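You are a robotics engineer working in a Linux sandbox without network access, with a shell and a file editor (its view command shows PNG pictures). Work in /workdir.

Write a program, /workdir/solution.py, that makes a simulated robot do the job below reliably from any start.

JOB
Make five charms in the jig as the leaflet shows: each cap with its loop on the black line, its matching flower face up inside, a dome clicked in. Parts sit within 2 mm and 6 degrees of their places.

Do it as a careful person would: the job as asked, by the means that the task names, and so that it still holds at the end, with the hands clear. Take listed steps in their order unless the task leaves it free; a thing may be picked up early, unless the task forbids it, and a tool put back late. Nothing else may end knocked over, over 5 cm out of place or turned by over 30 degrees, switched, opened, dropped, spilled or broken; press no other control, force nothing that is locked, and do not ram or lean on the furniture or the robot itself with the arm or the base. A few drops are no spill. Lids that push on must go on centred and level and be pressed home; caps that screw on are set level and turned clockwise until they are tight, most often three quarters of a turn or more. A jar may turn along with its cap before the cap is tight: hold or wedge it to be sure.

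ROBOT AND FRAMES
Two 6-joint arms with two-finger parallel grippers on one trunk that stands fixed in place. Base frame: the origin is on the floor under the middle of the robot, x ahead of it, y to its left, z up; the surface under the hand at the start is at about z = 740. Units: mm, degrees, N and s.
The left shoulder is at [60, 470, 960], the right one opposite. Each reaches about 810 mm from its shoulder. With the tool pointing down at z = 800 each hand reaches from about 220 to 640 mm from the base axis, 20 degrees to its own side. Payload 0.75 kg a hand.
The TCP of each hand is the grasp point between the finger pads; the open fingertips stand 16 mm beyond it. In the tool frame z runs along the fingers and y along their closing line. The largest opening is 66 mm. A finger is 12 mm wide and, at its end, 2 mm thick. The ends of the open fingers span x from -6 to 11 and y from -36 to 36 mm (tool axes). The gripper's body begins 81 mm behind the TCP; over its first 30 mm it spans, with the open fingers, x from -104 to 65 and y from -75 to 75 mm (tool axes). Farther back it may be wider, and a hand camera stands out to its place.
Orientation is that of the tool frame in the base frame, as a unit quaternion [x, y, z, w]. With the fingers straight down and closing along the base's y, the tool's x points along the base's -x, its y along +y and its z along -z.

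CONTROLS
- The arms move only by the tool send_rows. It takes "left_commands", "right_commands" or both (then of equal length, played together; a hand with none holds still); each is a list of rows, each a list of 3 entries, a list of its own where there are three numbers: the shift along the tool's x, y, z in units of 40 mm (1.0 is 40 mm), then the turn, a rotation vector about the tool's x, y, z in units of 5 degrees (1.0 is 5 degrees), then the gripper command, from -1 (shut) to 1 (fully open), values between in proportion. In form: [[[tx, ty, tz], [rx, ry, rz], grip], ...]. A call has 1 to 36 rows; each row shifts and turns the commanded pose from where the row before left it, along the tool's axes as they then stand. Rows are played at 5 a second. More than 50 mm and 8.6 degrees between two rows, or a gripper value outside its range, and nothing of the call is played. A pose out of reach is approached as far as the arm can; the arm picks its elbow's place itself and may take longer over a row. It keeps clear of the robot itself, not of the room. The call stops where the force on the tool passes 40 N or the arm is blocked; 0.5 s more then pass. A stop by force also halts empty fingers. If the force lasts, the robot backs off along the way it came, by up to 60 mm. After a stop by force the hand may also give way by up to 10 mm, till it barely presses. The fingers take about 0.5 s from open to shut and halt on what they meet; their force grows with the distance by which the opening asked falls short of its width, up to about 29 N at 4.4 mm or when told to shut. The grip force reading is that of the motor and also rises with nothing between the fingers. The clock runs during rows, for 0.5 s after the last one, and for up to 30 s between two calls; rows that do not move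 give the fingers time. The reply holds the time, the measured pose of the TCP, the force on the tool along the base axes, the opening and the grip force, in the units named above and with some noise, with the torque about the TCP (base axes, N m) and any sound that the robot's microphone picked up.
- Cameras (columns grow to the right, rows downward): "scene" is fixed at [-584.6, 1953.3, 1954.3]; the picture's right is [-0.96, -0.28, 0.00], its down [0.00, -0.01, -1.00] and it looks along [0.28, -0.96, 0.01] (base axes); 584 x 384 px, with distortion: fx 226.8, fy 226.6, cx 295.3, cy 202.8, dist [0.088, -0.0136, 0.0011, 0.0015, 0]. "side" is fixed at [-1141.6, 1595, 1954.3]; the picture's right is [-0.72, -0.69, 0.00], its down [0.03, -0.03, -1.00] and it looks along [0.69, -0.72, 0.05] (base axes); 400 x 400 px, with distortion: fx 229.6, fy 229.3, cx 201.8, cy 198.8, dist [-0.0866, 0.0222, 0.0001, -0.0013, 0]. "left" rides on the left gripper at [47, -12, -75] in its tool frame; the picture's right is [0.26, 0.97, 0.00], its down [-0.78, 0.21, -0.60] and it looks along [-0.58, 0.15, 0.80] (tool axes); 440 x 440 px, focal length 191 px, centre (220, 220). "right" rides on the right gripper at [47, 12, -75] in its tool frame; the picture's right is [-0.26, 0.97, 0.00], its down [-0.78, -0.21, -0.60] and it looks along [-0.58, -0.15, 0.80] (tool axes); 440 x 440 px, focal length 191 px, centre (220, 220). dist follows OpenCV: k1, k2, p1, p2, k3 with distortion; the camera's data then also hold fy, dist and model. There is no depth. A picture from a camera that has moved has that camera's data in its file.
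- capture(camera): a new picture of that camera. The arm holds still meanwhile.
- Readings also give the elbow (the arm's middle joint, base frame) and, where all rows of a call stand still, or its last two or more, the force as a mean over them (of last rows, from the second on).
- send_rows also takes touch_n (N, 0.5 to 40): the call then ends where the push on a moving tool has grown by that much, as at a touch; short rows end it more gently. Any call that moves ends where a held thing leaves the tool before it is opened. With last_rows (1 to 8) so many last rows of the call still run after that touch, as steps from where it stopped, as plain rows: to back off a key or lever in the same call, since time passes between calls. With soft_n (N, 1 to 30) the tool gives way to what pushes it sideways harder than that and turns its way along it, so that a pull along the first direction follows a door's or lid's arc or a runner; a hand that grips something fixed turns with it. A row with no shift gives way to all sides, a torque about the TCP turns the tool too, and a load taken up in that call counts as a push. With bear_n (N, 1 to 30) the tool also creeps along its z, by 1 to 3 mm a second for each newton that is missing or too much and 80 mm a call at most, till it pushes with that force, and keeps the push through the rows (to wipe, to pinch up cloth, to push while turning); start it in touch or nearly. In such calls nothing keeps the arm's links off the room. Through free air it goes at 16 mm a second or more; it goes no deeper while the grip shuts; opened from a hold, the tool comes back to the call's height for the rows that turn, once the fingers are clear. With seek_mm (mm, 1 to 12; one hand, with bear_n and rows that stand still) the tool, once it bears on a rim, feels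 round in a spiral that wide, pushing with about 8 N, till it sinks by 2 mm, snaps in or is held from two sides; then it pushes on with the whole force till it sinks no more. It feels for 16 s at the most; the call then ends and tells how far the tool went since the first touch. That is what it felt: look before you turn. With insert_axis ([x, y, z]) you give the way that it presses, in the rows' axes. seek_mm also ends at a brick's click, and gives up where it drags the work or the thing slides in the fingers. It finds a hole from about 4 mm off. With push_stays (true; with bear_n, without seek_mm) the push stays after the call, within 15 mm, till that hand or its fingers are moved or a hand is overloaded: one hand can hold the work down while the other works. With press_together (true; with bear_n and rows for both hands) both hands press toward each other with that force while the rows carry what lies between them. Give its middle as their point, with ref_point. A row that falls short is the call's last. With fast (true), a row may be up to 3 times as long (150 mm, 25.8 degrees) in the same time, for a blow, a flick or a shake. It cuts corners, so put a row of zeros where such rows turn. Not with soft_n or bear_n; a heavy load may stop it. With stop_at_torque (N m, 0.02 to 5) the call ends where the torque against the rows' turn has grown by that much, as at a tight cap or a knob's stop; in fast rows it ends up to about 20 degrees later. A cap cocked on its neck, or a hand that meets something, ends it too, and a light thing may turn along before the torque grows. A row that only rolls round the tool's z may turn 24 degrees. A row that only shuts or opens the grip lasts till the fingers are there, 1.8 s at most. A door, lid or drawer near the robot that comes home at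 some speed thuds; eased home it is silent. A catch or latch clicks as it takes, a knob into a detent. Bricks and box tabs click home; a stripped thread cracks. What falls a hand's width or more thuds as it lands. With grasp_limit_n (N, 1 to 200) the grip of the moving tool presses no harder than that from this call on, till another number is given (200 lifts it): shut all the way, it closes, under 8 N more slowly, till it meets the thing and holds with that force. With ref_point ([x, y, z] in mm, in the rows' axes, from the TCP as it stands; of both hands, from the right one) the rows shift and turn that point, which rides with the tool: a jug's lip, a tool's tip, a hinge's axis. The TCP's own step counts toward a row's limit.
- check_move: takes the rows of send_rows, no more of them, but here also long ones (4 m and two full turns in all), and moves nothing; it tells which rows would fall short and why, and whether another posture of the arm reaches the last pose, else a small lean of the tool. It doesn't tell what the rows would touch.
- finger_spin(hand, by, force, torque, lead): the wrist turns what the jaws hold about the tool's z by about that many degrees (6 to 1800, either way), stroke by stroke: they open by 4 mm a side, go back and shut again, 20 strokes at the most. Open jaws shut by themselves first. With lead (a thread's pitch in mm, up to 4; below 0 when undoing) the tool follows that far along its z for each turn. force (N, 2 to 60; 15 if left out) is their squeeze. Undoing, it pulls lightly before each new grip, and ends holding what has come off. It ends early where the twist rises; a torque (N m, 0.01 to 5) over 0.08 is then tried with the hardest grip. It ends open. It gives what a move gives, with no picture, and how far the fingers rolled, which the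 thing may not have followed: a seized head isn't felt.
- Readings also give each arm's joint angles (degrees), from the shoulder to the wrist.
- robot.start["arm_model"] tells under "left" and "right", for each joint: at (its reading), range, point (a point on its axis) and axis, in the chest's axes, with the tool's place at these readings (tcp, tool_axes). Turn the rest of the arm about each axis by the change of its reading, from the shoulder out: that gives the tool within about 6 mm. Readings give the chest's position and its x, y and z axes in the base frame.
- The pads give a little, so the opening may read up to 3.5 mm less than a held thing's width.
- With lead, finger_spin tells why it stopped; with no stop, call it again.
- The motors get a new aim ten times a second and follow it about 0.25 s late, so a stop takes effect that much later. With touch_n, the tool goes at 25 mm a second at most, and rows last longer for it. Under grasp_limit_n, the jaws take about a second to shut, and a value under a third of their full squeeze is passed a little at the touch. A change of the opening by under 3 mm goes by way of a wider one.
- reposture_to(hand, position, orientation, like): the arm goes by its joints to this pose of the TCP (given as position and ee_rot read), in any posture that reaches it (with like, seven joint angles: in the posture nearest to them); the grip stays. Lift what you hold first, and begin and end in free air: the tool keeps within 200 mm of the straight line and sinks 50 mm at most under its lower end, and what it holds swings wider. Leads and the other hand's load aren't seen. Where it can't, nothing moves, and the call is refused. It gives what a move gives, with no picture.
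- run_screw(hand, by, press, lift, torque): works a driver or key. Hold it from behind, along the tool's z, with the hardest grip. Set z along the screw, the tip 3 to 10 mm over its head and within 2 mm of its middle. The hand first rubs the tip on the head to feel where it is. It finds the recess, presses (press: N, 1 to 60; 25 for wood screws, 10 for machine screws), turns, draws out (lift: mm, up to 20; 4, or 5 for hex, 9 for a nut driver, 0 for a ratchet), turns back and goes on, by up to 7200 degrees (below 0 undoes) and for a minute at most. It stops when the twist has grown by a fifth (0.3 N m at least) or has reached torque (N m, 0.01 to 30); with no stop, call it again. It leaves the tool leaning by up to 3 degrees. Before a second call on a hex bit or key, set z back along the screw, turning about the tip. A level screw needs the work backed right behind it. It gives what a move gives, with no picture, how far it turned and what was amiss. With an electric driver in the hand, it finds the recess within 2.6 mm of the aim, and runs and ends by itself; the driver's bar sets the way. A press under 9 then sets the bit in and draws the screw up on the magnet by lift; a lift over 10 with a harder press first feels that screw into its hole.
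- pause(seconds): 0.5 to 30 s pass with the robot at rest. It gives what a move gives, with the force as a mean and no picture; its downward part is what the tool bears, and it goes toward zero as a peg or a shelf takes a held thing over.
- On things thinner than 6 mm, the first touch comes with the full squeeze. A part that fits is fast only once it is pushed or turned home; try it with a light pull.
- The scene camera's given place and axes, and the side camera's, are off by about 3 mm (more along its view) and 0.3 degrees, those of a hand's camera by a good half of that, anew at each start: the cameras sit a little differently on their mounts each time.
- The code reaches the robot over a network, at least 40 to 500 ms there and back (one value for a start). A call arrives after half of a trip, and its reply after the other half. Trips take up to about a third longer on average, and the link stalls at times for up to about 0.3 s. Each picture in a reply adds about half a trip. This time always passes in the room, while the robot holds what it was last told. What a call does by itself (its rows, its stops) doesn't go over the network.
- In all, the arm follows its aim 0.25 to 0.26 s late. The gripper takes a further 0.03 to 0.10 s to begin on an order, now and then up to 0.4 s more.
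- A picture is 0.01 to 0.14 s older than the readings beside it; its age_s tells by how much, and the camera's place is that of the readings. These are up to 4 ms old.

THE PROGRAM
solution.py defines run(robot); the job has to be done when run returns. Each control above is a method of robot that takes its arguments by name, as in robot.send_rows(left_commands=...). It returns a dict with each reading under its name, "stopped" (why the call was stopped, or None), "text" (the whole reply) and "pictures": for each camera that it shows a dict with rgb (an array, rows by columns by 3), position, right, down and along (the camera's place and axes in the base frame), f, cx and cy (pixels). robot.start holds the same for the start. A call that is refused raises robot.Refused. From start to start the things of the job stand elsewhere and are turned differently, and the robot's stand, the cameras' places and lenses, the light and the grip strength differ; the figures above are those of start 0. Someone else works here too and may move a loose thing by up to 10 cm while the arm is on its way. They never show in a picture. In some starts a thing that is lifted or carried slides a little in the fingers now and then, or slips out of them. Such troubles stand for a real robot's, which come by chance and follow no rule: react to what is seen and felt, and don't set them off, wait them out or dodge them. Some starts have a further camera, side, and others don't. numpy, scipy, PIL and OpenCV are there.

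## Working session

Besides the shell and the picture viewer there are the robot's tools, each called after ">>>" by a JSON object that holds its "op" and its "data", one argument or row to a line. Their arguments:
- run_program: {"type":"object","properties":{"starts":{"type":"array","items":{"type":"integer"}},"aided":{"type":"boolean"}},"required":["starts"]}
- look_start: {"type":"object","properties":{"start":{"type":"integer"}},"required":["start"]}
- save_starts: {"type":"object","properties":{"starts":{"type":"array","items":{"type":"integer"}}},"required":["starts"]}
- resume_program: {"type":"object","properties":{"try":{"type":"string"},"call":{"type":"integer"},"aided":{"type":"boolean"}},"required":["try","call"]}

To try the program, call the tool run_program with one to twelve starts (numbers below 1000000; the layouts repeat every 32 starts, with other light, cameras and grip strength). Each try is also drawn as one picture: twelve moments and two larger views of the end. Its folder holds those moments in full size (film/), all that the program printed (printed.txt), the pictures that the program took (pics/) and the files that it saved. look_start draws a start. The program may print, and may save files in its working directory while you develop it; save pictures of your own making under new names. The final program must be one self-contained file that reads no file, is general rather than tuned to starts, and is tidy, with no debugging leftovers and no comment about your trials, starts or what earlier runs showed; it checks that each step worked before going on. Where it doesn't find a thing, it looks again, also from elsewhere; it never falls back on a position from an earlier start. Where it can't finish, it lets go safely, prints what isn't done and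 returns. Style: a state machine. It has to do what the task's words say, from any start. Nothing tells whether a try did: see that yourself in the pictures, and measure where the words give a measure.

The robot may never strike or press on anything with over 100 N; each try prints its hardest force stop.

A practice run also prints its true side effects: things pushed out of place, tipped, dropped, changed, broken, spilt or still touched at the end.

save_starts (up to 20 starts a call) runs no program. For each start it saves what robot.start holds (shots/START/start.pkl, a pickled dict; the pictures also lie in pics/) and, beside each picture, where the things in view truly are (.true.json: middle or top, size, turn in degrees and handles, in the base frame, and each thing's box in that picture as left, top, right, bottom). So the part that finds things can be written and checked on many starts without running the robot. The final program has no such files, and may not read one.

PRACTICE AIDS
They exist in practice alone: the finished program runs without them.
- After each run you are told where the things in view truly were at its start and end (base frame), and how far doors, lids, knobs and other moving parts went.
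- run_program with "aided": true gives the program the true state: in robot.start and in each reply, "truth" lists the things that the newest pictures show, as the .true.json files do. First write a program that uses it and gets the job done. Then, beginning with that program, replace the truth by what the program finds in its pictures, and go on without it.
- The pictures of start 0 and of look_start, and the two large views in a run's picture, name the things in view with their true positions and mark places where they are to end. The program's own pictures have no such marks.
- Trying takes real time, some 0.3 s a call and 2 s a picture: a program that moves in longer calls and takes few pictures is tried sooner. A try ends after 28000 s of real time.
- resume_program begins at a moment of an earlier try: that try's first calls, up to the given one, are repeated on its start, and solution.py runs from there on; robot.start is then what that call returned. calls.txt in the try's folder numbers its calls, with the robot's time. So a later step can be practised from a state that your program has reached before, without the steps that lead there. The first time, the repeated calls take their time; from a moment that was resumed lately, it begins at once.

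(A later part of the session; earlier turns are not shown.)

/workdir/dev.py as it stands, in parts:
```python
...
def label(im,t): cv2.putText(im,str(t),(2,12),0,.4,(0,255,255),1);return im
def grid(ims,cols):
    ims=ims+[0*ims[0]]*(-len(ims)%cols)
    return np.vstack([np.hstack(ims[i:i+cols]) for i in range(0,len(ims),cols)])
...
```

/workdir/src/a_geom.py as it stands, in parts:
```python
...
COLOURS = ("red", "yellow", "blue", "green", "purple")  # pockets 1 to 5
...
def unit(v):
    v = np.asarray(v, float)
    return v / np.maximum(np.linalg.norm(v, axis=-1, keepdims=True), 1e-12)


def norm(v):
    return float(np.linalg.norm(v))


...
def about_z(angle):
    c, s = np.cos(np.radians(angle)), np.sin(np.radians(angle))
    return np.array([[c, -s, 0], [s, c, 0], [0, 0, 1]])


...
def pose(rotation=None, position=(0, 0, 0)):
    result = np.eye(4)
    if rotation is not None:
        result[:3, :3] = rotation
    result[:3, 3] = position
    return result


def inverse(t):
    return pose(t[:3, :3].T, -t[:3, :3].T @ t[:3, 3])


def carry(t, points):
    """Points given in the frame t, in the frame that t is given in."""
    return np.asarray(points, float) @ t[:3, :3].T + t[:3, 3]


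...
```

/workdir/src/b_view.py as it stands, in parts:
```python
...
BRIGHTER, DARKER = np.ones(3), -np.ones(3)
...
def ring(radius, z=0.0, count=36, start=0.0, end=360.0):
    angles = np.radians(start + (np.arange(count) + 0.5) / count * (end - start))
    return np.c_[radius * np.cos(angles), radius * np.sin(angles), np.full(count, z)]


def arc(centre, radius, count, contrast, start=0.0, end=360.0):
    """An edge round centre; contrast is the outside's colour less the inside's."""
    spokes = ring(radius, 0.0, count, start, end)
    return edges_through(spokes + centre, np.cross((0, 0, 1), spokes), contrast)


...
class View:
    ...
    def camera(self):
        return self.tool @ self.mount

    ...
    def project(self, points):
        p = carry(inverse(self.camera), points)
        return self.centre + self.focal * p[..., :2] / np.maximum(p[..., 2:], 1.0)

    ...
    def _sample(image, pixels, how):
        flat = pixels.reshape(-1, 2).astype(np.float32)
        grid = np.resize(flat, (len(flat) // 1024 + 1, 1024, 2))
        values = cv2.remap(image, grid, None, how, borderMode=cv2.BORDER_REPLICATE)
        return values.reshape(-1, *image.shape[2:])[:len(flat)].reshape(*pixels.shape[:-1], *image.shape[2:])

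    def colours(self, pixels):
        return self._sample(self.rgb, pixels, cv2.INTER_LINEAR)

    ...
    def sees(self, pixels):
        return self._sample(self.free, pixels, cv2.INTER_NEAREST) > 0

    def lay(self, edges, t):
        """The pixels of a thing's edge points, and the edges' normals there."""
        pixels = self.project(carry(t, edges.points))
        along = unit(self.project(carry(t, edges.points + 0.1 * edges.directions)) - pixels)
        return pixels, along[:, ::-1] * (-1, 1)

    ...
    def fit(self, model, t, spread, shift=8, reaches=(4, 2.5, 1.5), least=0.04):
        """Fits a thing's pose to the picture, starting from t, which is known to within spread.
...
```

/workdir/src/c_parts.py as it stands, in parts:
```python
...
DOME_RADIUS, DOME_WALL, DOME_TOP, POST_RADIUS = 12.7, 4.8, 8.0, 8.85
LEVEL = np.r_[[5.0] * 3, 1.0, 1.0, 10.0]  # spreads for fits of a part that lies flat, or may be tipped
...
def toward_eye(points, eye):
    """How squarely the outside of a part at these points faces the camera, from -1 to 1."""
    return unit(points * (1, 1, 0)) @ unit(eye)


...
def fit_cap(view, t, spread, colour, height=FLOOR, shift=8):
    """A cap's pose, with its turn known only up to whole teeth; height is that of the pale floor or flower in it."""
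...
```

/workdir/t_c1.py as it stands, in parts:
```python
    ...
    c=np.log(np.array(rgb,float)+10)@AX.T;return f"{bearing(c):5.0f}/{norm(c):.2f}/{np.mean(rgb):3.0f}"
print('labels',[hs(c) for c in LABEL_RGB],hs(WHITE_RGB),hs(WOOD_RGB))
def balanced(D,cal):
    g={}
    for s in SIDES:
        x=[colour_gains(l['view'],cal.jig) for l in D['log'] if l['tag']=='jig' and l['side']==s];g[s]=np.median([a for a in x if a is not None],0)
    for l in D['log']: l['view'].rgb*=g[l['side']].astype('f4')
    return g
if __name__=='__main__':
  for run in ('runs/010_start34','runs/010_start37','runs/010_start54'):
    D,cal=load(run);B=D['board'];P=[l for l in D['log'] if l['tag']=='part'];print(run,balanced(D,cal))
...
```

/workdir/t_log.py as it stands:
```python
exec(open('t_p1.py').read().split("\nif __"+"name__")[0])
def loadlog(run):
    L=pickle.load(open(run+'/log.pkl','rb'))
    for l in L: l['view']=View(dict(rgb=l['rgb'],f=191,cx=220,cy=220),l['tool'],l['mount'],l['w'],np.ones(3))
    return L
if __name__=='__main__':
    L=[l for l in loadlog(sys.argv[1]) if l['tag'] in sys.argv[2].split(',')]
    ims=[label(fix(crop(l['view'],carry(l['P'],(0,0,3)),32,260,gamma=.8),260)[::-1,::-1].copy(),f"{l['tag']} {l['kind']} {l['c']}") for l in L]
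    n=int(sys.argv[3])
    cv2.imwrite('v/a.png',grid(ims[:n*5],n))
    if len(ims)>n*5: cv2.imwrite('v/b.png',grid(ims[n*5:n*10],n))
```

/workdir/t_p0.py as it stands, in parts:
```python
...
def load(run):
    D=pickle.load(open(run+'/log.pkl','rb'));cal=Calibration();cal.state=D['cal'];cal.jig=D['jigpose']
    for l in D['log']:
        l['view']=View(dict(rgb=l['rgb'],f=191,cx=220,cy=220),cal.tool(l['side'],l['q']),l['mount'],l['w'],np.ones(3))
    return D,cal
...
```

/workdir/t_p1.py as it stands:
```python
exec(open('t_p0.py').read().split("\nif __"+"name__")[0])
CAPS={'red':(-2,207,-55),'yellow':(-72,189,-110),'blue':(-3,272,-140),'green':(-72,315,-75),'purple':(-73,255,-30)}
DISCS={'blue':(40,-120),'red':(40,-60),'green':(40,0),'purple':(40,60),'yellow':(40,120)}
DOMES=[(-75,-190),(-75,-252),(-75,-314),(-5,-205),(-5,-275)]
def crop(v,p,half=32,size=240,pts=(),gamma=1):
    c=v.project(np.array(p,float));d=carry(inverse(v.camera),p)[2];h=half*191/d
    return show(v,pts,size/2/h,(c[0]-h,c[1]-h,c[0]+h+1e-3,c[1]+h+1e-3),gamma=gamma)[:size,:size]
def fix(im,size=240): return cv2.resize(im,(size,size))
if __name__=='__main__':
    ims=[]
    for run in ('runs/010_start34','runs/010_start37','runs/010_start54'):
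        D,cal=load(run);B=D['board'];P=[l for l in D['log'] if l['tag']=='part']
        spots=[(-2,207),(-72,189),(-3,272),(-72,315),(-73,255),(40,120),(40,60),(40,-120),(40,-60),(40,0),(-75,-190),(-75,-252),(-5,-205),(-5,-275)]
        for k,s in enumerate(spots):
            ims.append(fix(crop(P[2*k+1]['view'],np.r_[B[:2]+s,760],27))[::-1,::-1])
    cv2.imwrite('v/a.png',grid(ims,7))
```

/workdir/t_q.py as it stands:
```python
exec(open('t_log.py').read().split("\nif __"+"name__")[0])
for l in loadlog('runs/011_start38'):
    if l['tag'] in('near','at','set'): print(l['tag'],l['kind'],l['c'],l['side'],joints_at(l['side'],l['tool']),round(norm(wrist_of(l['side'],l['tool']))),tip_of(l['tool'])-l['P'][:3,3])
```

```bash
cd /workdir && cat >> src/c_parts.py <<'EOF'


CHROMA_AXES = np.array([[1.0, -0.5, -0.5], [0.0, 0.866, -0.866]], np.float32)
TINTS, BROWN = (2.0, 50.0, -148.0, 133.0, -74.0), 22.0  # directions in the plane of those axes


def tint(rgb, direction):
    """How strongly colours lean toward this direction, whatever the light on them."""
    chroma = np.log(rgb + 10) @ (CHROMA_AXES.T @ about_z(direction)[:2, :2]).astype(np.float32)
    return np.maximum(chroma[..., 0] - np.abs(chroma[..., 1]), 0)


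class Chart:
    """A view redrawn from straight above, for things at one level."""
    MARGIN = 26.0

    def __init__(self, view, middle, half, step):
        ticks = np.arange(-half - self.MARGIN, half + self.MARGIN, step)
        self.points = np.stack(np.broadcast_arrays(middle[0] + ticks, middle[1] + ticks[:, None], middle[2]), -1)
        pixels, self.step = view.project(self.points), step
        steep = unit(view.camera[:3, 3] - self.points)[..., 2] > 0.6
        self.rgb, self.free = view.colours(pixels), view.sees(pixels) & steep

    def around(self, image, radius, count=12):
        """For each place of the chart, the image's values on a circle round it."""
        edge = int(self.MARGIN / self.step)
        size = len(image) - 2 * edge
        return np.array([image[edge + j:edge + j + size, edge + i:edge + i + size]
                         for i, j in (ring(radius, 0, count)[:, :2] / self.step).round().astype(int)])

    def peaks(self, merits, least, radius):
        """The places round which the merit is high in most directions, as (merit, point)."""
        merit = np.sort(merits * self.around(self.free, radius, len(merits)), 0)[len(merits) // 6:len(merits) // 2].mean(0)
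        merit, size = merit.astype(np.float32), int(24 / self.step) + 1
        top = (merit > least) & (merit == cv2.dilate(merit, np.ones((size, size))))
        return list(zip(merit[top], self.around(self.points, 0, 1)[0][top]))


def spot_parts(view, level):
    """Where this view seems to show parts that lie at about that level, as (merit, point, kind's name, colour)."""
    eye = view.camera[:3, 3]
    chart = Chart(view, (eye[0], eye[1], level), 1.25 * (eye[2] - level), 1.5)
    spots, brightness = [], np.log(chart.rgb + 10).mean(-1)
    for colour, direction in enumerate(TINTS):
        shade = tint(chart.rgb, direction)
        wall = np.max([chart.around(shade, r) for r in (12, 14, 16.5)], 0)
        middle, outside = chart.around(shade, 5.5), chart.around(shade, 22)
        spots += [(*peak, "cap", colour) for peak in chart.peaks(wall - np.maximum(middle, outside), 0.1, 14)]
        spots += [(*peak, "flower", colour) for peak in chart.peaks(middle - chart.around(shade, 16), 0.2, 14)]
    brown = tint(chart.rgb, BROWN)
    dark = chart.around(brightness, 4) < chart.around(brightness, 16).max(0)
    merits = (chart.around(brown, 4) - chart.around(brown, 14)) * dark * (chart.around(brown, 4) < 0.6)
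    return spots + [(*peak, "dome", None) for peak in chart.peaks(merits, 0.08, 12)]
EOF
cat > t_c2.py <<'EOF'
exec(open('t_c1.py').read().split("\nif __"+"name__")[0])
def fitp(v,kind,c,T,spread,shift):
    if kind=='cap': return fit_cap(v,T,spread,c,shift=shift)
    return v.fit(flower_model if kind=='flower' else post_model,T,spread,shift,(3,2,1.5,1.5))
ims=[]
for run in ('runs/010_start34','runs/010_start37','runs/010_start54'):
    D,cal=load(run);B=np.array(D['board'][:2]);balanced(D,cal)
    tr=[('cap',COLOURS.index(n),B+p[:2]) for n,p in CAPS.items()]+[('flower',COLOURS.index(n),B+p) for n,p in DISCS.items()]+[('dome',None,B+p) for p in DOMES]
    good={};bad=[];miss=[];t0=time.time()
    for n,l in enumerate(D['log']):
        v=l['view'];S=spot_parts(v,757);hit=set()
        for m,p,kind,c in S:
            d=[norm(p[:2]-t[2]) if t[:2]==(kind,c) else 99 for t in tr];k=int(np.argmin(d))
            f=fitp(v,kind,c,pose(None,p-(0,0,{'cap':4,'flower':1.7,'dome':0}[kind])),np.r_[5,5,10,1,1,10.],4)
            if d[k]<22: good.setdefault(kind,[]).append((m,f.support,f.pose[2,3],v.camera[2,3]));hit.add(k)
            else: bad.append((n,kind,c,round(float(m),2),p[:2].round().tolist(),round(f.support,2),f.count))
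        for k,t in enumerate(tr):
            P=np.r_[t[2],757]
            if k not in hit and v.sees(v.project(P+ring(20))).all() and unit(v.camera[:3,3]-P)[2]>.7: miss.append((n,t[0],t[1],int(v.camera[2,3])));ims.append(label(fix(crop(v,P,32,130),130),f'{t[0]} {t[1]}'))
    print(run,(time.time()-t0)/len(D['log']))
    for k,g in good.items(): g=np.array(g);print(' ',k,len(g),'merit',np.percentile(g[:,0],[0,10,50]),'support',np.percentile(g[:,1],[0,10,50]),'z',np.percentile(g[:,2],[0,10,50,90,100]))
    print(' miss',miss);print(' bad',len(bad),[b for b in bad if b[5]>.55])
if ims: cv2.imwrite('v/a.png',grid(ims,10))
EOF
python3 t_c2.py
```

```text
labels ['   -7/1.26/100', '   53/1.43/160', ' -148/1.04/112', '  143/0.91/ 97', '  -76/0.83/127']    48/0.05/230    34/0.55/162
runs/010_start34 0.18173988507344171
  cap 30 merit [0.13 0.18 0.33] support [0.87 0.9  0.95] z [752.04 754.22 755.35 755.89 756.19]
  flower 53 merit [0.26 0.45 0.66] support [0.92 1.   1.  ] z [755.33 755.68 757.2  759.1  760.47]
  dome 43 merit [0.12 0.14 0.26] support [0.32 0.4  1.  ] z [751.48 755.34 756.84 758.6  760.31]
 miss [(0, 'cap', 1, 1041), (0, 'cap', 3, 1041), (0, 'cap', 4, 1041)]
 bad 816 [(0, 'dome', None, 0.09, [474.0, 161.0], 0.77, 20), (0, 'dome', None, 0.11, [546.0, 179.0], 0.73, 19), (0, 'dome', None, 0.08, [519.0, 193.0], 0.88, 23), (1, 'dome', None, 0.15, [584.0, -86.0], 1.0, 26), (2, 'dome', None, 0.09, [374.0, 75.0], 0.65, 17), (3, 'dome', None, 0.32, [442.0, -137.0], 0.58, 15), (3, 'dome', None, 0.23, [430.0, -99.0], 0.58, 15), (3, 'dome', None, 0.16, [407.0, 69.0], 0.62, 16), (4, 'dome', None, 0.26, [436.0, -142.0], 0.63, 17), (4, 'dome', None, 0.16, [431.0, -103.0], 0.63, 17), (4, 'dome', None, 0.23, [409.0, 38.0], 0.58, 15), (4, 'dome', None, 0.18, [577.0, 98.0], 0.81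, 21), (5, 'dome', None, 0.27, [451.0, -154.0], 0.92, 24), (5, 'dome', None, 0.32, [445.0, -130.0], 0.69, 18), (5, 'dome', None, 0.28, [438.0, -91.0], 0.62, 16), (6, 'dome', None, 0.1, [376.0, 52.0], 0.56, 15), (6, 'dome', None, 0.15, [406.0, 58.0], 0.58, 15), (6, 'dome', None, 0.2, [580.0, 100.0], 1.0, 26), (7, 'dome', None, 0.28, [440.0, -157.0], 0.77, 20), (7, 'dome', None, 0.28, [439.0, -131.0], 0.81, 21), (7, 'dome', None, 0.21, [430.0, -97.0], 0.59, 16), (7, 'dome', None, 0.22, [427.0, -80.0], 0.56, 15), (8, 'dome', None, 0.14, [430.0, -101.0], 0.67, 18), (9, 'dome', None, 0.27, [438.0, -159.0], 0.65, 17), (9, 'dome', None, 0.26, [432.0, -133.0], 0.7, 19), (9, 'dome', None, 0.22, [421.0, -78.0], 0.59, 16), (11, 'dome', None, 0.09, [421.0, -63.0], 0.58, 15), (12, 'dome', None, 0.09, [422.0, -101.0], 0.58, 15), (12, 'dome', None, 0.09, [356.0, 16.0], 0.86, 12), (13, 'dome', None, 0.21, [432.0, -140.0], 0.65, 17), (13, 'dome', None, 0.24, [408.0, 24.0], 0.58, 15), (13, 'dome', None, 0.21, [406.0, 49.0], 0.56, 15), (14, 'dome', None, 0.22, [435.0, -106.0], 0.77, 20), (14, 'dome', None, 0.2, [430.0, -86.0], 0.65, 17), (15, 'dome', None, 0.21, [437.0, -105.0], 0.74, 20), (16, 'dome', None, 0.23, [435.0, -103.0], 0.67, 18), (17, 'dome', None, 0.22, [435.0, -104.0], 0.77, 20), (18, 'dome', None, 0.24, [435.0, -105.0], 0.77, 20), (18, 'dome', None, 0.19, [432.0, -87.0], 0.65, 17), (19, 'dome', None, 0.25, [435.0, -106.0], 0.74, 20), (20, 'dome', None, 0.27, [435.0, -104.0], 0.74, 20), (21, 'dome', None, 0.24, [434.0, -102.0], 0.7, 19), (22, 'dome', None, 0.26, [436.0, -103.0], 0.7, 19), (23, 'dome', None, 0.25, [435.0, -102.0], 0.74, 20), (24, 'dome', None, 0.25, [434.0, -103.0], 0.7, 19), (25, 'dome', None, 0.24, [435.0, -104.0], 0.74, 20), (26, 'dome', None, 0.22, [434.0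, -102.0], 0.7, 19), (27, 'dome', None, 0.23, [435.0, -102.0], 0.74, 20), (27, 'dome', None, 0.14, [430.0, -86.0], 0.65, 17), (28, 'dome', None, 0.25, [435.0, -106.0], 0.74, 20), (28, 'dome', None, 0.28, [431.0, -85.0], 0.58, 15), (29, 'dome', None, 0.26, [436.0, -104.0], 0.74, 20), (30, 'dome', None, 0.26, [435.0, -107.0], 0.81, 22), (31, 'dome', None, 0.25, [435.0, -105.0], 0.74, 20), (32, 'dome', None, 0.21, [437.0, -105.0], 0.73, 19), (32, 'dome', None, 0.21, [431.0, -86.0], 0.58, 15), (33, 'dome', None, 0.21, [435.0, -104.0], 0.78, 21), (33, 'dome', None, 0.26, [430.0, -86.0], 0.62, 16), (33, 'dome', None, 0.09, [403.0, -41.0], 0.59, 16), (34, 'dome', None, 0.2, [434.0, -104.0], 0.74, 20), (34, 'dome', None, 0.25, [431.0, -85.0], 0.58, 15), (35, 'dome', None, 0.24, [435.0, -105.0], 0.74, 20), (36, 'dome', None, 0.25, [434.0, -102.0], 0.74, 20), (37, 'dome', None, 0.25, [435.0, -106.0], 0.74, 20), (37, 'dome', None, 0.13, [432.0, -87.0], 0.62, 16), (38, 'dome', None, 0.37, [581.0, 99.0], 0.74, 20), (38, 'dome', None, 0.09, [540.0, 177.0], 0.65, 17), (39, 'dome', None, 0.4, [580.0, 97.0], 0.69, 18), (49, 'dome', None, 0.55, [578.0, 100.0], 0.63, 17), (52, 'flower', 0, 0.36, [445.0, -132.0], 0.56, 27), (52, 'dome', None, 0.17, [446.0, -163.0], 0.62, 16), (52, 'dome', None, 0.09, [569.0, -144.0], 0.77, 20), (52, 'dome', None, 0.3, [446.0, -132.0], 0.96, 22), (53, 'dome', None, 0.08, [569.0, -133.0], 0.63, 17), (53, 'dome', None, 0.23, [406.0, 59.0], 0.62, 16), (53, 'dome', None, 0.22, [581.0, 102.0], 1.0, 26), (53, 'dome', None, 0.14, [455.0, 158.0], 0.73, 19), (53, 'dome', None, 0.28, [520.0, 176.0], 0.85, 22), (53, 'dome', None, 0.19, [469.0, 185.0], 0.67, 18), (53, 'dome', None, 0.15, [455.0, 216.0], 0.68, 15), (54, 'dome', None, 0.11, [352.0, 83.0], 0.59, 16), (54,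 'dome', None, 0.08, [367.0, 83.0], 0.62, 16), (55, 'dome', None, 0.17, [431.0, -100.0], 0.73, 19), (56, 'dome', None, 0.16, [423.0, -80.0], 0.56, 15), (56, 'dome', None, 0.12, [567.0, -74.0], 1.0, 26), (56, 'dome', None, 0.2, [575.0, 100.0], 0.81, 21), (57, 'cap', 1, 0.15, [367.0, 19.0], 0.7, 55), (57, 'dome', None, 0.2, [419.0, -71.0], 0.73, 19), (57, 'dome', None, 0.1, [347.0, 81.0], 0.63, 17), (57, 'dome', None, 0.12, [362.0, 90.0], 0.62, 16), (58, 'cap', 0, 0.14, [390.0, -91.0], 0.71, 92), (58, 'cap', 0, 0.15, [377.0, -34.0], 0.73, 66), (58, 'cap', 0, 0.11, [366.0, 20.0], 0.67, 53), (58, 'flower', 0, 0.22, [536.0, -226.0], 0.9, 43), (58, 'flower', 0, 0.21, [464.0, -212.0], 0.77, 33), (58, 'cap', 1, 0.14, [389.0, -89.0], 0.67, 89), (58, 'cap', 1, 0.15, [377.0, -34.0], 0.74, 67), (58, 'cap', 1, 0.14, [366.0, 19.0], 0.65, 51), (58, 'dome', None, 0.16, [444.0, -169.0], 0.56, 15), (58, 'dome', None, 0.14, [432.0, -122.0], 0.62, 16), (58, 'dome', None, 0.13, [356.0, 82.0], 0.59, 16), (59, 'cap', 1, 0.1, [382.0, -81.0], 0.75, 58), (59, 'dome', None, 0.14, [412.0, -188.0], 0.69, 18), (59, 'dome', None, 0.23, [425.0, -117.0], 0.7, 19), (59, 'dome', None, 0.1, [376.0, -74.0], 0.65, 17), (60, 'flower', 0, 0.21, [465.0, -210.0], 0.62, 30), (60, 'dome', None, 0.08, [433.0, -175.0], 0.59, 16), (60, 'dome', None, 0.13, [426.0, -67.0], 0.74, 20), (61, 'cap', 0, 0.11, [359.0, 69.0], 0.61, 48), (61, 'dome', None, 0.09, [452.0, -156.0], 0.93, 25), (61, 'dome', None, 0.22, [428.0, -72.0], 0.62, 16), (61, 'dome', None, 0.12, [404.0, -39.0], 0.58, 15), (62, 'cap', 0, 0.13, [366.0, 19.0], 0.63, 51), (62, 'cap', 0, 0.1, [354.0, 73.0], 0.75, 57), (62, 'cap', 1, 0.12, [366.0, 19.0], 0.59, 48), (62, 'dome', None, 0.12, [361.0, 89.0], 0.73, 19), (64, 'cap', 1, 0.11, [387.0, -80.0], 0.62, 52),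 (64, 'cap', 1, 0.1, [376.0, -29.0], 0.79, 61), (64, 'dome', None, 0.19, [420.0, -86.0], 0.63, 17), (64, 'dome', None, 0.16, [375.0, -19.0], 0.62, 16), (64, 'dome', None, 0.1, [378.0, 29.0], 0.63, 17), (65, 'flower', 0, 0.21, [466.0, -212.0], 0.62, 30), (65, 'dome', None, 0.17, [523.0, 172.0], 0.61, 11), (66, 'dome', None, 0.09, [441.0, -98.0], 0.69, 18), (66, 'dome', None, 0.08, [378.0, -38.0], 0.59, 16), (67, 'dome', None, 0.08, [442.0, -99.0], 0.62, 16), (69, 'flower', 2, 0.79, [419.0, -39.0], 0.56, 27), (70, 'dome', None, 0.11, [439.0, -101.0], 0.58, 15), (72, 'dome', None, 0.14, [441.0, -101.0], 0.56, 15), (73, 'dome', None, 0.1, [442.0, -102.0], 0.65, 17), (74, 'dome', None, 0.09, [403.0, -36.0], 0.58, 15), (75, 'dome', None, 0.1, [442.0, -99.0], 0.77, 20), (77, 'cap', 1, 0.11, [383.0, -30.0], 0.56, 19), (78, 'dome', None, 0.09, [442.0, -101.0], 0.67, 18), (79, 'dome', None, 0.09, [442.0, -103.0], 0.62, 16), (80, 'dome', None, 0.1, [441.0, -102.0], 0.58, 15), (81, 'dome', None, 0.14, [441.0, -102.0], 0.65, 17), (84, 'dome', None, 0.1, [442.0, -101.0], 0.78, 21), (87, 'dome', None, 0.1, [441.0, -101.0], 0.58, 15), (88, 'dome', None, 0.08, [442.0, -103.0], 0.58, 15), (89, 'dome', None, 0.12, [441.0, -101.0], 0.59, 16), (89, 'dome', None, 0.08, [404.0, -37.0], 0.58, 15), (94, 'cap', 1, 0.11, [578.0, -80.0], 0.64, 53), (94, 'dome', None, 0.09, [571.0, 30.0], 0.56, 15), (96, 'cap', 0, 0.13, [402.0, -134.0], 0.57, 46), (96, 'flower', 0, 0.21, [467.0, -334.0], 0.62, 30), (96, 'cap', 1, 0.11, [401.0, -133.0], 0.57, 17), (96, 'dome', None, 0.13, [417.0, -175.0], 0.59, 16), (96, 'dome', None, 0.08, [569.0, -146.0], 0.73, 19), (96, 'dome', None, 0.3, [434.0, -136.0], 0.62, 16), (96, 'dome', None, 0.09, [402.0, -116.0], 0.62, 16), (96, 'dome', None, 0.26, [428.0, -112.0], 0.69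, 18), (98, 'flower', 0, 0.21, [537.0, -295.0], 0.77, 37), (99, 'flower', 0, 0.21, [465.0, -273.0], 0.67, 32)]
runs/010_start37 0.17493842427547163
  cap 35 merit [0.11 0.12 0.31] support [0.68 0.85 0.97] z [751.04 752.44 753.36 753.92 756.  ]
  flower 39 merit [0.2 0.3 0.6] support [0.9 1.  1. ] z [753.4  754.52 756.53 758.4  758.96]
  dome 41 merit [0.11 0.17 0.25] support [0.23 0.6  1.  ] z [747.29 755.01 756.38 759.04 761.08]
 miss [(0, 'cap', 3, 1039), (47, 'cap', 4, 851)]
 bad 668 [(1, 'dome', None, 0.09, [463.0, -47.0], 0.62, 16), (1, 'dome', None, 0.14, [606.0, 133.0], 0.62, 16), (2, 'dome', None, 0.33, [342.0, -36.0], 0.63, 17), (2, 'dome', None, 0.31, [322.0, -20.0], 0.77, 20), (4, 'dome', None, 0.31, [339.0, -32.0], 0.69, 18), (5, 'dome', None, 0.16, [636.0, 46.0], 1.0, 27), (5, 'dome', None, 0.14, [606.0, 136.0], 0.9, 18), (9, 'dome', None, 0.09, [422.0, -93.0], 0.7, 19), (9, 'dome', None, 0.15, [445.0, -39.0], 0.58, 15), (9, 'dome', None, 0.3, [335.0, -33.0], 0.73, 19), (9, 'dome', None, 0.27, [320.0, -19.0], 0.85, 22), (10, 'dome', None, 0.1, [459.0, -123.0], 0.56, 15), (10, 'dome', None, 0.12, [464.0, -50.0], 0.59, 16), (10, 'dome', None, 0.31, [336.0, -32.0], 0.77, 20), (11, 'dome', None, 0.17, [634.0, 47.0], 1.0, 26), (11, 'dome', None, 0.1, [578.0, 126.0], 0.69, 18), (15, 'dome', None, 0.22, [381.0, -67.0], 0.59, 16), (16, 'dome', None, 0.23, [381.0, -67.0], 0.62, 16), (18, 'dome', None, 0.22, [380.0, -66.0], 0.58, 15), (20, 'dome', None, 0.22, [383.0, -68.0], 0.59, 16), (23, 'dome', None, 0.21, [380.0, -67.0], 0.65, 17), (24, 'dome', None, 0.22, [380.0, -67.0], 0.59, 16), (25, 'dome', None, 0.21, [380.0, -66.0], 0.56, 15), (26, 'dome', None, 0.22, [381.0, -67.0], 0.59, 16), (27, 'dome', None, 0.22, [382.0, -68.0], 0.59, 16), (28, 'dome', None, 0.23, [381.0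, -68.0], 0.56, 15), (29, 'dome', None, 0.23, [382.0, -68.0], 0.65, 17), (30, 'dome', None, 0.23, [382.0, -68.0], 0.62, 16), (31, 'dome', None, 0.22, [381.0, -67.0], 0.62, 16), (32, 'dome', None, 0.22, [380.0, -66.0], 0.58, 15), (33, 'dome', None, 0.22, [382.0, -68.0], 0.59, 16), (38, 'dome', None, 0.34, [638.0, 51.0], 0.85, 22), (41, 'dome', None, 0.16, [536.0, 119.0], 0.56, 15), (42, 'dome', None, 0.18, [584.0, 148.0], 0.58, 15), (44, 'dome', None, 0.14, [604.0, 126.0], 0.59, 16), (44, 'dome', None, 0.13, [582.0, 146.0], 0.58, 15), (47, 'flower', 1, 0.24, [521.0, 182.0], 0.92, 44), (48, 'dome', None, 0.4, [638.0, 50.0], 0.69, 18), (52, 'flower', 1, 0.22, [512.0, -175.0], 0.6, 29), (52, 'dome', None, 0.25, [506.0, -169.0], 0.81, 21), (53, 'dome', None, 0.11, [531.0, -172.0], 0.67, 18), (53, 'dome', None, 0.26, [338.0, -26.0], 0.62, 16), (53, 'dome', None, 0.26, [324.0, -14.0], 0.63, 17), (53, 'dome', None, 0.22, [636.0, 46.0], 1.0, 26), (53, 'dome', None, 0.1, [534.0, 128.0], 1.0, 18), (54, 'flower', 4, 0.35, [511.0, -170.0], 0.6, 29), (54, 'dome', None, 0.15, [379.0, -59.0], 0.58, 15), (55, 'dome', None, 0.12, [634.0, 45.0], 1.0, 26), (55, 'dome', None, 0.14, [518.0, 104.0], 0.73, 19), (57, 'dome', None, 0.16, [476.0, -156.0], 0.58, 15), (57, 'dome', None, 0.08, [456.0, -138.0], 0.63, 17), (57, 'dome', None, 0.18, [561.0, -127.0], 0.56, 15), (57, 'dome', None, 0.09, [419.0, -106.0], 0.62, 16), (57, 'dome', None, 0.08, [372.0, -27.0], 0.56, 15), (58, 'dome', None, 0.11, [641.0, -136.0], 1.0, 26), (58, 'dome', None, 0.11, [628.0, -127.0], 1.0, 26), (60, 'dome', None, 0.08, [626.0, -126.0], 0.96, 25), (60, 'dome', None, 0.11, [512.0, 107.0], 0.88, 23), (60, 'dome', None, 0.14, [530.0, 132.0], 0.65, 17), (62, 'cap', 1, 0.12, [468.0, -100.0], 0.71, 80), (62, 'dome', None, 0.19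, [336.0, -26.0], 0.67, 18), (62, 'dome', None, 0.21, [321.0, -13.0], 0.63, 17), (63, 'dome', None, 0.1, [528.0, -174.0], 0.77, 20), (64, 'dome', None, 0.19, [383.0, -66.0], 0.62, 16), (65, 'dome', None, 0.27, [323.0, -13.0], 0.56, 15), (65, 'dome', None, 0.12, [515.0, 105.0], 0.78, 21), (66, 'dome', None, 0.11, [350.0, 16.0], 0.62, 16), (69, 'dome', None, 0.09, [349.0, 16.0], 0.58, 15), (70, 'dome', None, 0.11, [350.0, 16.0], 0.58, 15), (72, 'dome', None, 0.1, [420.0, -75.0], 0.62, 16), (74, 'cap', 1, 0.11, [350.0, 3.0], 0.6, 47), (75, 'dome', None, 0.12, [350.0, 16.0], 0.58, 15), (82, 'dome', None, 0.11, [419.0, -74.0], 0.58, 15), (83, 'cap', 1, 0.11, [349.0, 4.0], 0.6, 39), (83, 'dome', None, 0.1, [418.0, -73.0], 0.62, 16), (85, 'dome', None, 0.09, [422.0, -76.0], 0.56, 15), (87, 'dome', None, 0.09, [350.0, 16.0], 0.58, 15), (89, 'dome', None, 0.09, [420.0, -75.0], 0.62, 16), (92, 'cap', 1, 0.16, [637.0, -192.0], 0.59, 47), (93, 'cap', 1, 0.15, [636.0, -133.0], 0.57, 16), (95, 'dome', None, 0.09, [625.0, -129.0], 0.56, 15)]
runs/010_start54 0.1803600971515362
  cap 29 merit [0.1  0.12 0.22] support [0.79 0.87 0.96] z [748.55 750.5  751.21 751.67 753.26]
  flower 50 merit [0.27 0.41 0.61] support [0.98 1.   1.  ] z [752.4  752.97 754.71 757.62 758.34]
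  dome 49 merit [0.12 0.17 0.3 ] support [0.38 0.62 1.  ] z [751.22 755.16 756.8  758.24 760.62]
 miss [(0, 'cap', 3, 1037), (0, 'cap', 4, 1037), (40, 'cap', 4, 882), (44, 'cap', 2, 893)]
 bad 585 [(0, 'dome', None, 0.11, [466.0, 152.0], 0.81, 22), (0, 'dome', None, 0.16, [540.0, 168.0], 0.73, 19), (0, 'dome', None, 0.15, [516.0, 192.0], 0.88, 23), (0, 'dome', None, 0.08, [450.0, 236.0], 0.81, 21), (0, 'dome', None, 0.11, [516.0, 258.0], 0.85, 23), (1, 'dome', None, 0.11, [586.0, -91.0], 1.0, 26), (1, 'dome', None, 0.13, [571.0, -79.0], 1.0, 26), (1, 'dome', None, 0.12, [548.0, 179.0], 0.62, 16), (4, 'dome', None, 0.26, [573.0, 95.0], 0.81, 22), (6, 'dome', None, 0.27, [576.0, 93.0], 1.0, 27), (6, 'dome', None, 0.1, [455.0, 215.0], 0.59, 16), (6, 'dome', None, 0.15, [458.0, 270.0], 0.65, 17), (7, 'dome', None, 0.1, [455.0, -145.0], 0.78, 21), (7, 'dome', None, 0.1, [567.0, -139.0], 0.96, 25), (8, 'dome', None, 0.13, [320.0, 42.0], 0.77, 20), (8, 'dome', None, 0.24, [312.0, 66.0], 0.67, 18), (8, 'dome', None, 0.31, [576.0, 99.0], 1.0, 26), (8, 'dome', None, 0.13, [525.0, 167.0], 0.65, 17), (8, 'dome', None, 0.1, [470.0, 177.0], 0.59, 16), (8, 'dome', None, 0.19, [539.0, 194.0], 0.67, 18), (8, 'dome', None, 0.16, [461.0, 209.0], 0.62, 16), (10, 'dome', None, 0.08, [568.0, -137.0], 0.69, 18), (12, 'flower', 2, 0.27, [344.0, -43.0], 0.56, 27), (12, 'dome', None, 0.12, [410.0, -21.0], 0.58, 15), (13, 'dome', None, 0.1, [376.0, -98.0], 0.58, 15), (13, 'dome', None, 0.11, [416.0, 52.0], 0.59, 16), (13, 'dome', None, 0.11, [416.0, 68.0], 0.62, 16), (13, 'dome', None, 0.33, [581.0, 97.0], 0.56, 15), (14, 'dome', None, 0.2, [337.0, -7.0], 0.56, 15), (16, 'dome', None, 0.2, [338.0, -9.0], 0.62, 16), (17, 'dome', None, 0.2, [338.0, -9.0], 0.63, 17), (18, 'dome', None, 0.19, [338.0,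 -7.0], 0.67, 18), (19, 'dome', None, 0.2, [338.0, -8.0], 0.67, 18), (20, 'dome', None, 0.19, [338.0, -7.0], 0.62, 16), (21, 'dome', None, 0.2, [337.0, -7.0], 0.59, 16), (25, 'dome', None, 0.19, [338.0, -7.0], 0.62, 16), (26, 'dome', None, 0.19, [338.0, -9.0], 0.65, 17), (28, 'dome', None, 0.2, [339.0, -10.0], 0.62, 16), (29, 'dome', None, 0.2, [338.0, -7.0], 0.58, 15), (31, 'dome', None, 0.19, [339.0, -9.0], 0.7, 19), (32, 'dome', None, 0.19, [338.0, -8.0], 0.58, 15), (34, 'dome', None, 0.19, [338.0, -8.0], 0.65, 17), (38, 'dome', None, 0.31, [582.0, 101.0], 0.86, 18), (39, 'dome', None, 0.24, [578.0, 103.0], 0.8, 16), (41, 'dome', None, 0.11, [478.0, 171.0], 0.62, 16), (42, 'dome', None, 0.24, [529.0, 201.0], 0.69, 18), (44, 'dome', None, 0.08, [519.0, 257.0], 0.58, 15), (48, 'dome', None, 0.18, [576.0, 101.0], 0.56, 15), (49, 'dome', None, 0.18, [580.0, 101.0], 0.59, 16), (50, 'dome', None, 0.11, [649.0, 87.0], 0.59, 16), (51, 'dome', None, 0.1, [570.0, 44.0], 0.65, 17), (52, 'dome', None, 0.09, [401.0, -180.0], 0.85, 22), (52, 'dome', None, 0.08, [465.0, -143.0], 0.65, 17), (53, 'cap', 1, 0.11, [397.0, -84.0], 0.75, 99), (53, 'dome', None, 0.1, [457.0, -159.0], 0.65, 17), (53, 'dome', None, 0.12, [658.0, -89.0], 0.62, 16), (53, 'dome', None, 0.13, [655.0, -59.0], 0.59, 16), (53, 'dome', None, 0.13, [654.0, -24.0], 0.63, 17), (53, 'dome', None, 0.12, [652.0, -8.0], 0.62, 16), (53, 'dome', None, 0.11, [358.0, 28.0], 0.56, 15), (53, 'dome', None, 0.26, [313.0, 66.0], 0.62, 16), (53, 'dome', None, 0.08, [351.0, 76.0], 0.73, 19), (53, 'dome', None, 0.36, [576.0, 94.0], 1.0, 27), (54, 'dome', None, 0.17, [455.0, -158.0], 0.69, 18), (54, 'dome', None, 0.08, [320.0, 43.0], 0.67, 10), (56, 'dome', None, 0.17, [464.0, -166.0], 0.74, 20), (56, 'dome', None, 0.11, [458.0, -145.0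], 0.73, 19), (56, 'dome', None, 0.09, [452.0, -126.0], 0.74, 20), (57, 'dome', None, 0.08, [405.0, -158.0], 0.59, 16), (57, 'dome', None, 0.29, [574.0, 94.0], 0.88, 23), (58, 'dome', None, 0.14, [330.0, 16.0], 0.77, 20), (58, 'dome', None, 0.24, [320.0, 45.0], 0.77, 20), (58, 'dome', None, 0.24, [314.0, 64.0], 0.65, 17), (59, 'cap', 1, 0.14, [393.0, -85.0], 0.68, 90), (59, 'dome', None, 0.12, [654.0, -48.0], 0.65, 17), (59, 'dome', None, 0.11, [341.0, 77.0], 0.62, 16), (59, 'dome', None, 0.14, [569.0, 87.0], 1.0, 26), (60, 'cap', 1, 0.12, [409.0, -131.0], 0.59, 54), (60, 'cap', 1, 0.11, [391.0, -79.0], 0.65, 51), (60, 'dome', None, 0.1, [445.0, -133.0], 0.63, 17), (61, 'dome', None, 0.24, [461.0, -161.0], 0.69, 18), (62, 'dome', None, 0.11, [452.0, 151.0], 0.69, 18), (63, 'cap', 1, 0.11, [360.0, 16.0], 0.59, 49), (63, 'cap', 1, 0.1, [342.0, 66.0], 0.78, 61), (63, 'dome', None, 0.28, [318.0, 48.0], 0.62, 16), (63, 'dome', None, 0.27, [312.0, 67.0], 0.63, 17), (63, 'dome', None, 0.2, [576.0, 91.0], 1.0, 27), (63, 'dome', None, 0.27, [460.0, 147.0], 0.81, 22), (64, 'dome', None, 0.08, [569.0, -133.0], 0.73, 19), (67, 'dome', None, 0.11, [368.0, -40.0], 0.67, 18), (71, 'dome', None, 0.11, [368.0, -44.0], 0.81, 21), (72, 'dome', None, 0.08, [367.0, -46.0], 0.73, 19), (73, 'dome', None, 0.09, [366.0, -43.0], 0.59, 16), (75, 'dome', None, 0.1, [368.0, -43.0], 0.7, 19), (78, 'dome', None, 0.09, [364.0, -35.0], 0.85, 22), (79, 'dome', None, 0.09, [368.0, -42.0], 0.81, 21), (81, 'dome', None, 0.08, [370.0, -65.0], 0.58, 15), (81, 'dome', None, 0.09, [367.0, -42.0], 0.77, 20), (82, 'dome', None, 0.09, [365.0, -38.0], 0.65, 17), (83, 'dome', None, 0.1, [365.0, -38.0], 0.7, 19), (84, 'dome', None, 0.09, [367.0, -42.0], 0.59, 16), (85, 'dome', None, 0.08, [369.0, -66.0], 0.59, 16), (85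, 'dome', None, 0.12, [366.0, -42.0], 0.73, 19), (86, 'dome', None, 0.08, [367.0, -41.0], 0.65, 17), (89, 'dome', None, 0.1, [367.0, -41.0], 0.58, 15), (90, 'dome', None, 0.11, [660.0, -125.0], 0.62, 16), (90, 'dome', None, 0.09, [580.0, -97.0], 1.0, 12), (90, 'dome', None, 0.14, [658.0, -89.0], 0.69, 18), (92, 'cap', 1, 0.1, [581.0, -145.0], 0.58, 49), (92, 'dome', None, 0.14, [657.0, -82.0], 0.62, 16), (94, 'cap', 1, 0.12, [581.0, -85.0], 0.61, 50), (94, 'dome', None, 0.1, [572.0, 23.0], 0.58, 15), (95, 'dome', None, 0.11, [568.0, -29.0], 0.67, 18), (100, 'dome', None, 0.08, [569.0, -151.0], 0.65, 17)]
```

```bash
cd /workdir && cat > t_d0.py <<'EOF'
exec(open('t_c1.py').read().split("\nif __"+"name__")[0].replace("print('labels'","0 and print('labels'"))
exec(open('t_log.py').read().split("\nif __"+"name__")[0])
def stretch(im):
    g=im.astype('f4');lo,hi=np.percentile(g,[3,97]);return np.clip((g-lo)/(hi-lo)*220+20,0,255).astype('u1')
def dome_views():
    out=[]
    for run in ('runs/010_start34','runs/010_start37','runs/010_start54'):
        D,cal=load(run);B=D['board'];P=[l for l in D['log'] if l['tag']=='part'];balanced(D,cal)
        for k,s in zip(range(10,14),[(-75,-190),(-75,-252),(-5,-205),(-5,-275)]):
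            for j in (0,1):
                v=P[2*k+j]['view'];f=v.fit(post_model,pose(None,np.r_[B[:2]+s,755]),LEVEL,16,(3,2,1.5,1.5));out.append((v,f.pose,'post'))
    for l in loadlog('runs/011_start38'):
        if l.get('kind')=='dome' and l['tag'] in ('near','held','over','set'): out.append((l['view'],l['P'],l['tag']))
    return out
if __name__=='__main__':
    V=dome_views()
    ims=[label(stretch(fix(crop(v,carry(P,(0,0,3)),20,215),215))[::-1,::-1].copy(),f'{n} {t} {carry(inverse(v.camera),P[:3,3])[2]:.0f}') for n,(v,P,t) in enumerate(V)]
    cv2.imwrite('v/a.png',grid(ims,6))
EOF
python3 t_d0.py
```

```text
(no output)
```

View /workdir/v/a.png

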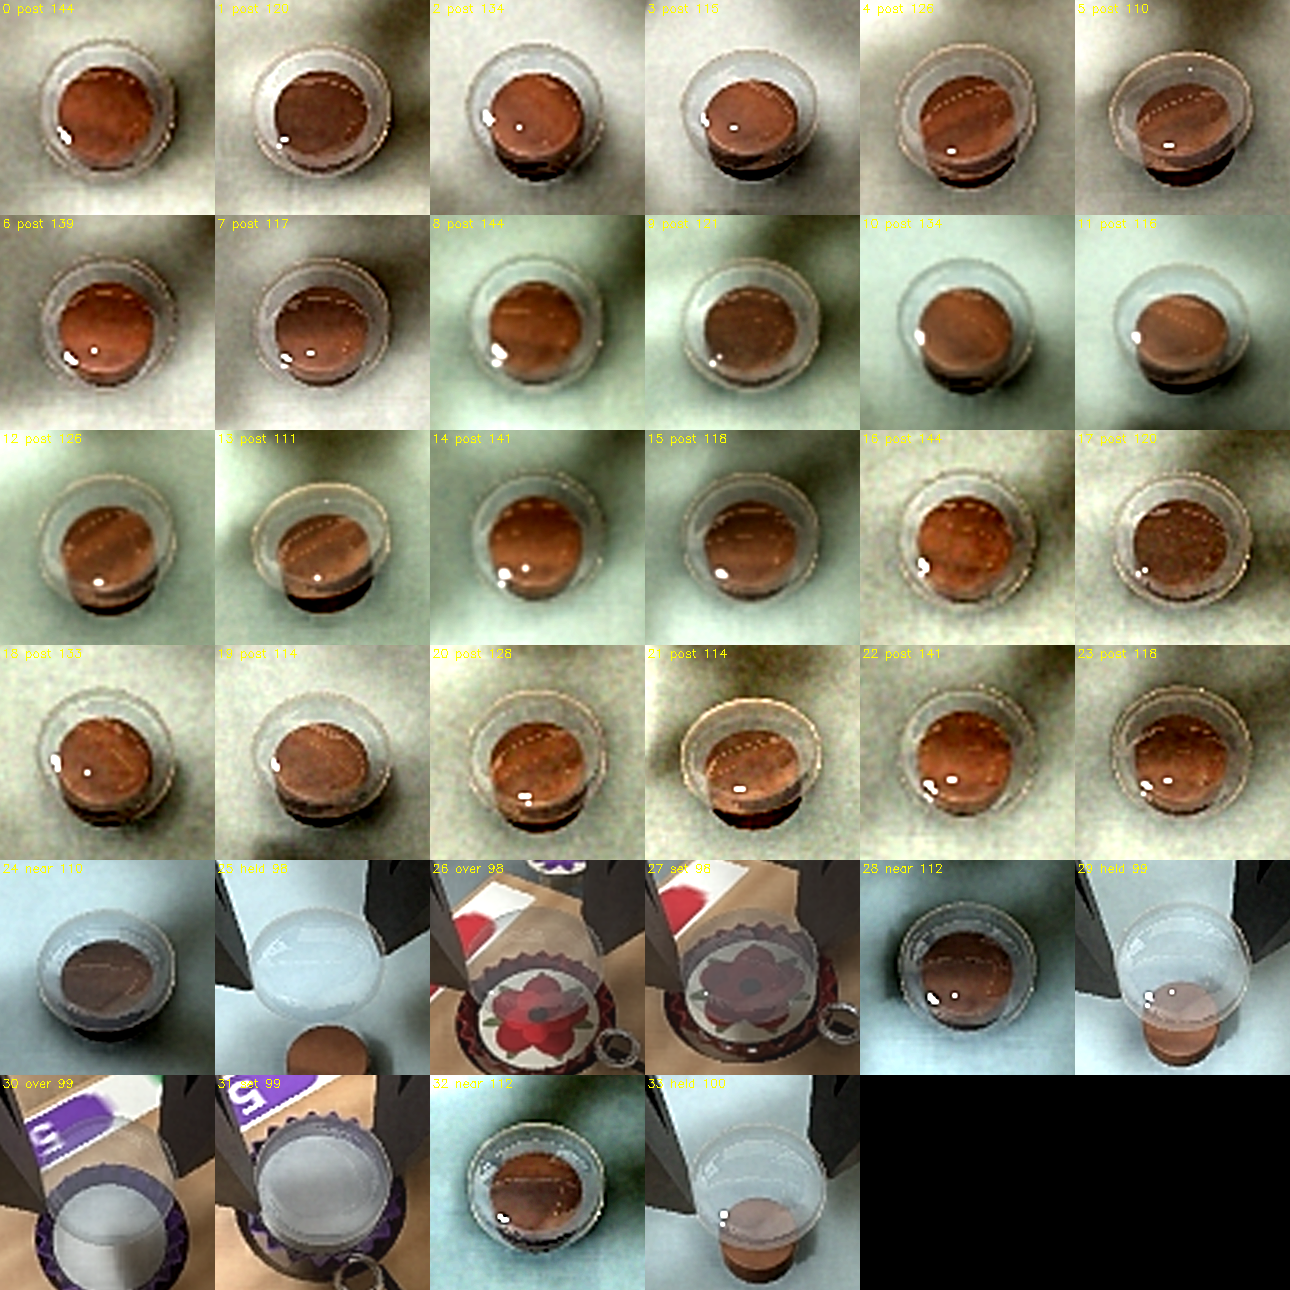

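```bash
cd /workdir && cat > t_d1.py <<'EOF'
exec(open('t_d0.py').read().split("\nif __"+"name__")[0])
def dome_outline(eye):
    edges=arc((0,0,0),DOME_RADIUS,40,BRIGHTER)
    edges.points[:,2]=np.where(toward_eye(edges.points,eye)>DOME_RADIUS/norm(eye),0.0,DOME_WALL)
    return edges
def outline_merit(view,t,shifts,clip=0.03):
    edges=dome_outline(view.eye(t));_,normals=view.lay(edges,t)
    pixels=view.project(carry(t,edges.points)+shifts[:,None])
    L=np.log(view.rgb.mean(-1)+10).astype('f4');tang=normals[:,::-1]*(1,-1)
    def at(d): return sum(view._sample(L,pixels+d*normals+k*tang,cv2.INTER_LINEAR) for k in (-1.2,0,1.2))/3
    a,b,c,d,e=[at(x) for x in (-1.6,-0.3,1.2,2.7,4.2)]
    slope=(e-c)/3
    inner=np.maximum(np.abs(b-c+1.5*slope),np.abs(a-c+2.8*slope))
    outer=np.abs(c-2*d+e)
    m=(inner-1.5*outer)/(inner+1.5*outer+clip)
    seen=view.sees(pixels+2*normals)&view.sees(pixels-normals)
    return (m*seen).sum(1)/np.maximum(seen.sum(1),20)
if __name__=='__main__':
    V=dome_views();ims=[]
    g=np.arange(-6,6.1,.25);S=np.stack(np.meshgrid(g,g,[0]),-1).reshape(-1,3)
    for n,(v,P,t) in enumerate(V):
        m=outline_merit(v,P,S);k=m.argmax();far=np.linalg.norm(S-S[k],axis=1)>2
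        print(n,t,S[k,:2],f'{m[k]:.2f} {m[far].max():.2f}',end=' | ' if n%3<2 else '\n')
        ims.append(label(cv2.applyColorMap(cv2.resize(np.clip((m.reshape(len(g),-1)+.2)*300,0,255).astype('u1'),(150,150)),cv2.COLORMAP_JET),n))
    cv2.imwrite('v/a.png',grid(ims,8))
EOF
python3 t_d1.py
```

```text
0 post [ 0.25 -0.75] 0.56 0.37 | 1 post [-0.5 -0.5] 0.57 0.34 | 2 post [-0.25  0.75] 0.65 0.41
3 post [-0.5  -0.25] 0.62 0.36 | 4 post [-0.5   0.25] 0.51 0.34 | 5 post [ 0.75 -0.25] 0.59 0.33
6 post [ 2.   -0.75] 0.40 0.37 | 7 post [ 1.5  -0.75] 0.47 0.45 | 8 post [0.5 0.5] 0.53 0.44
9 post [ 0.   -0.25] 0.62 0.34 | 10 post [0.5  0.25] 0.67 0.44 | 11 post [-0.25  0.  ] 0.69 0.42
12 post [-0.25  0.25] 0.51 0.33 | 13 post [ 0.5 -0.5] 0.58 0.41 | 14 post [-1.   -1.25] 0.40 0.39
15 post [ 0.25 -0.75] 0.49 0.33 | 16 post [0.5  0.25] 0.46 0.38 | 17 post [0.5 0. ] 0.54 0.31
18 post [0.  0.5] 0.60 0.35 | 19 post [-0.5  -0.25] 0.61 0.38 | 20 post [-0.75  0.25] 0.47 0.27
21 post [ 0.75 -0.25] 0.59 0.42 | 22 post [ 0.75 -0.5 ] 0.35 0.24 | 23 post [ 0.25 -0.75] 0.50 0.31
24 near [-0.5  -0.25] 0.62 0.37 | 25 held [1.5 1.5] 0.58 0.29 | 26 over [1.25 1.5 ] 0.39 0.35
27 set [-2.   -0.75] 0.43 0.41 | 28 near [0.75 0.  ] 0.60 0.34 | 29 held [ 1.   -0.75] 0.51 0.31
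30 over [1.25 0.  ] 0.49 0.37 | 31 set [-4.75 -2.5 ] 0.43 0.38 | 32 near [0.25 0.25] 0.61 0.32
33 held [ 0.5  -1.75] 0.45 0.40 | 
```

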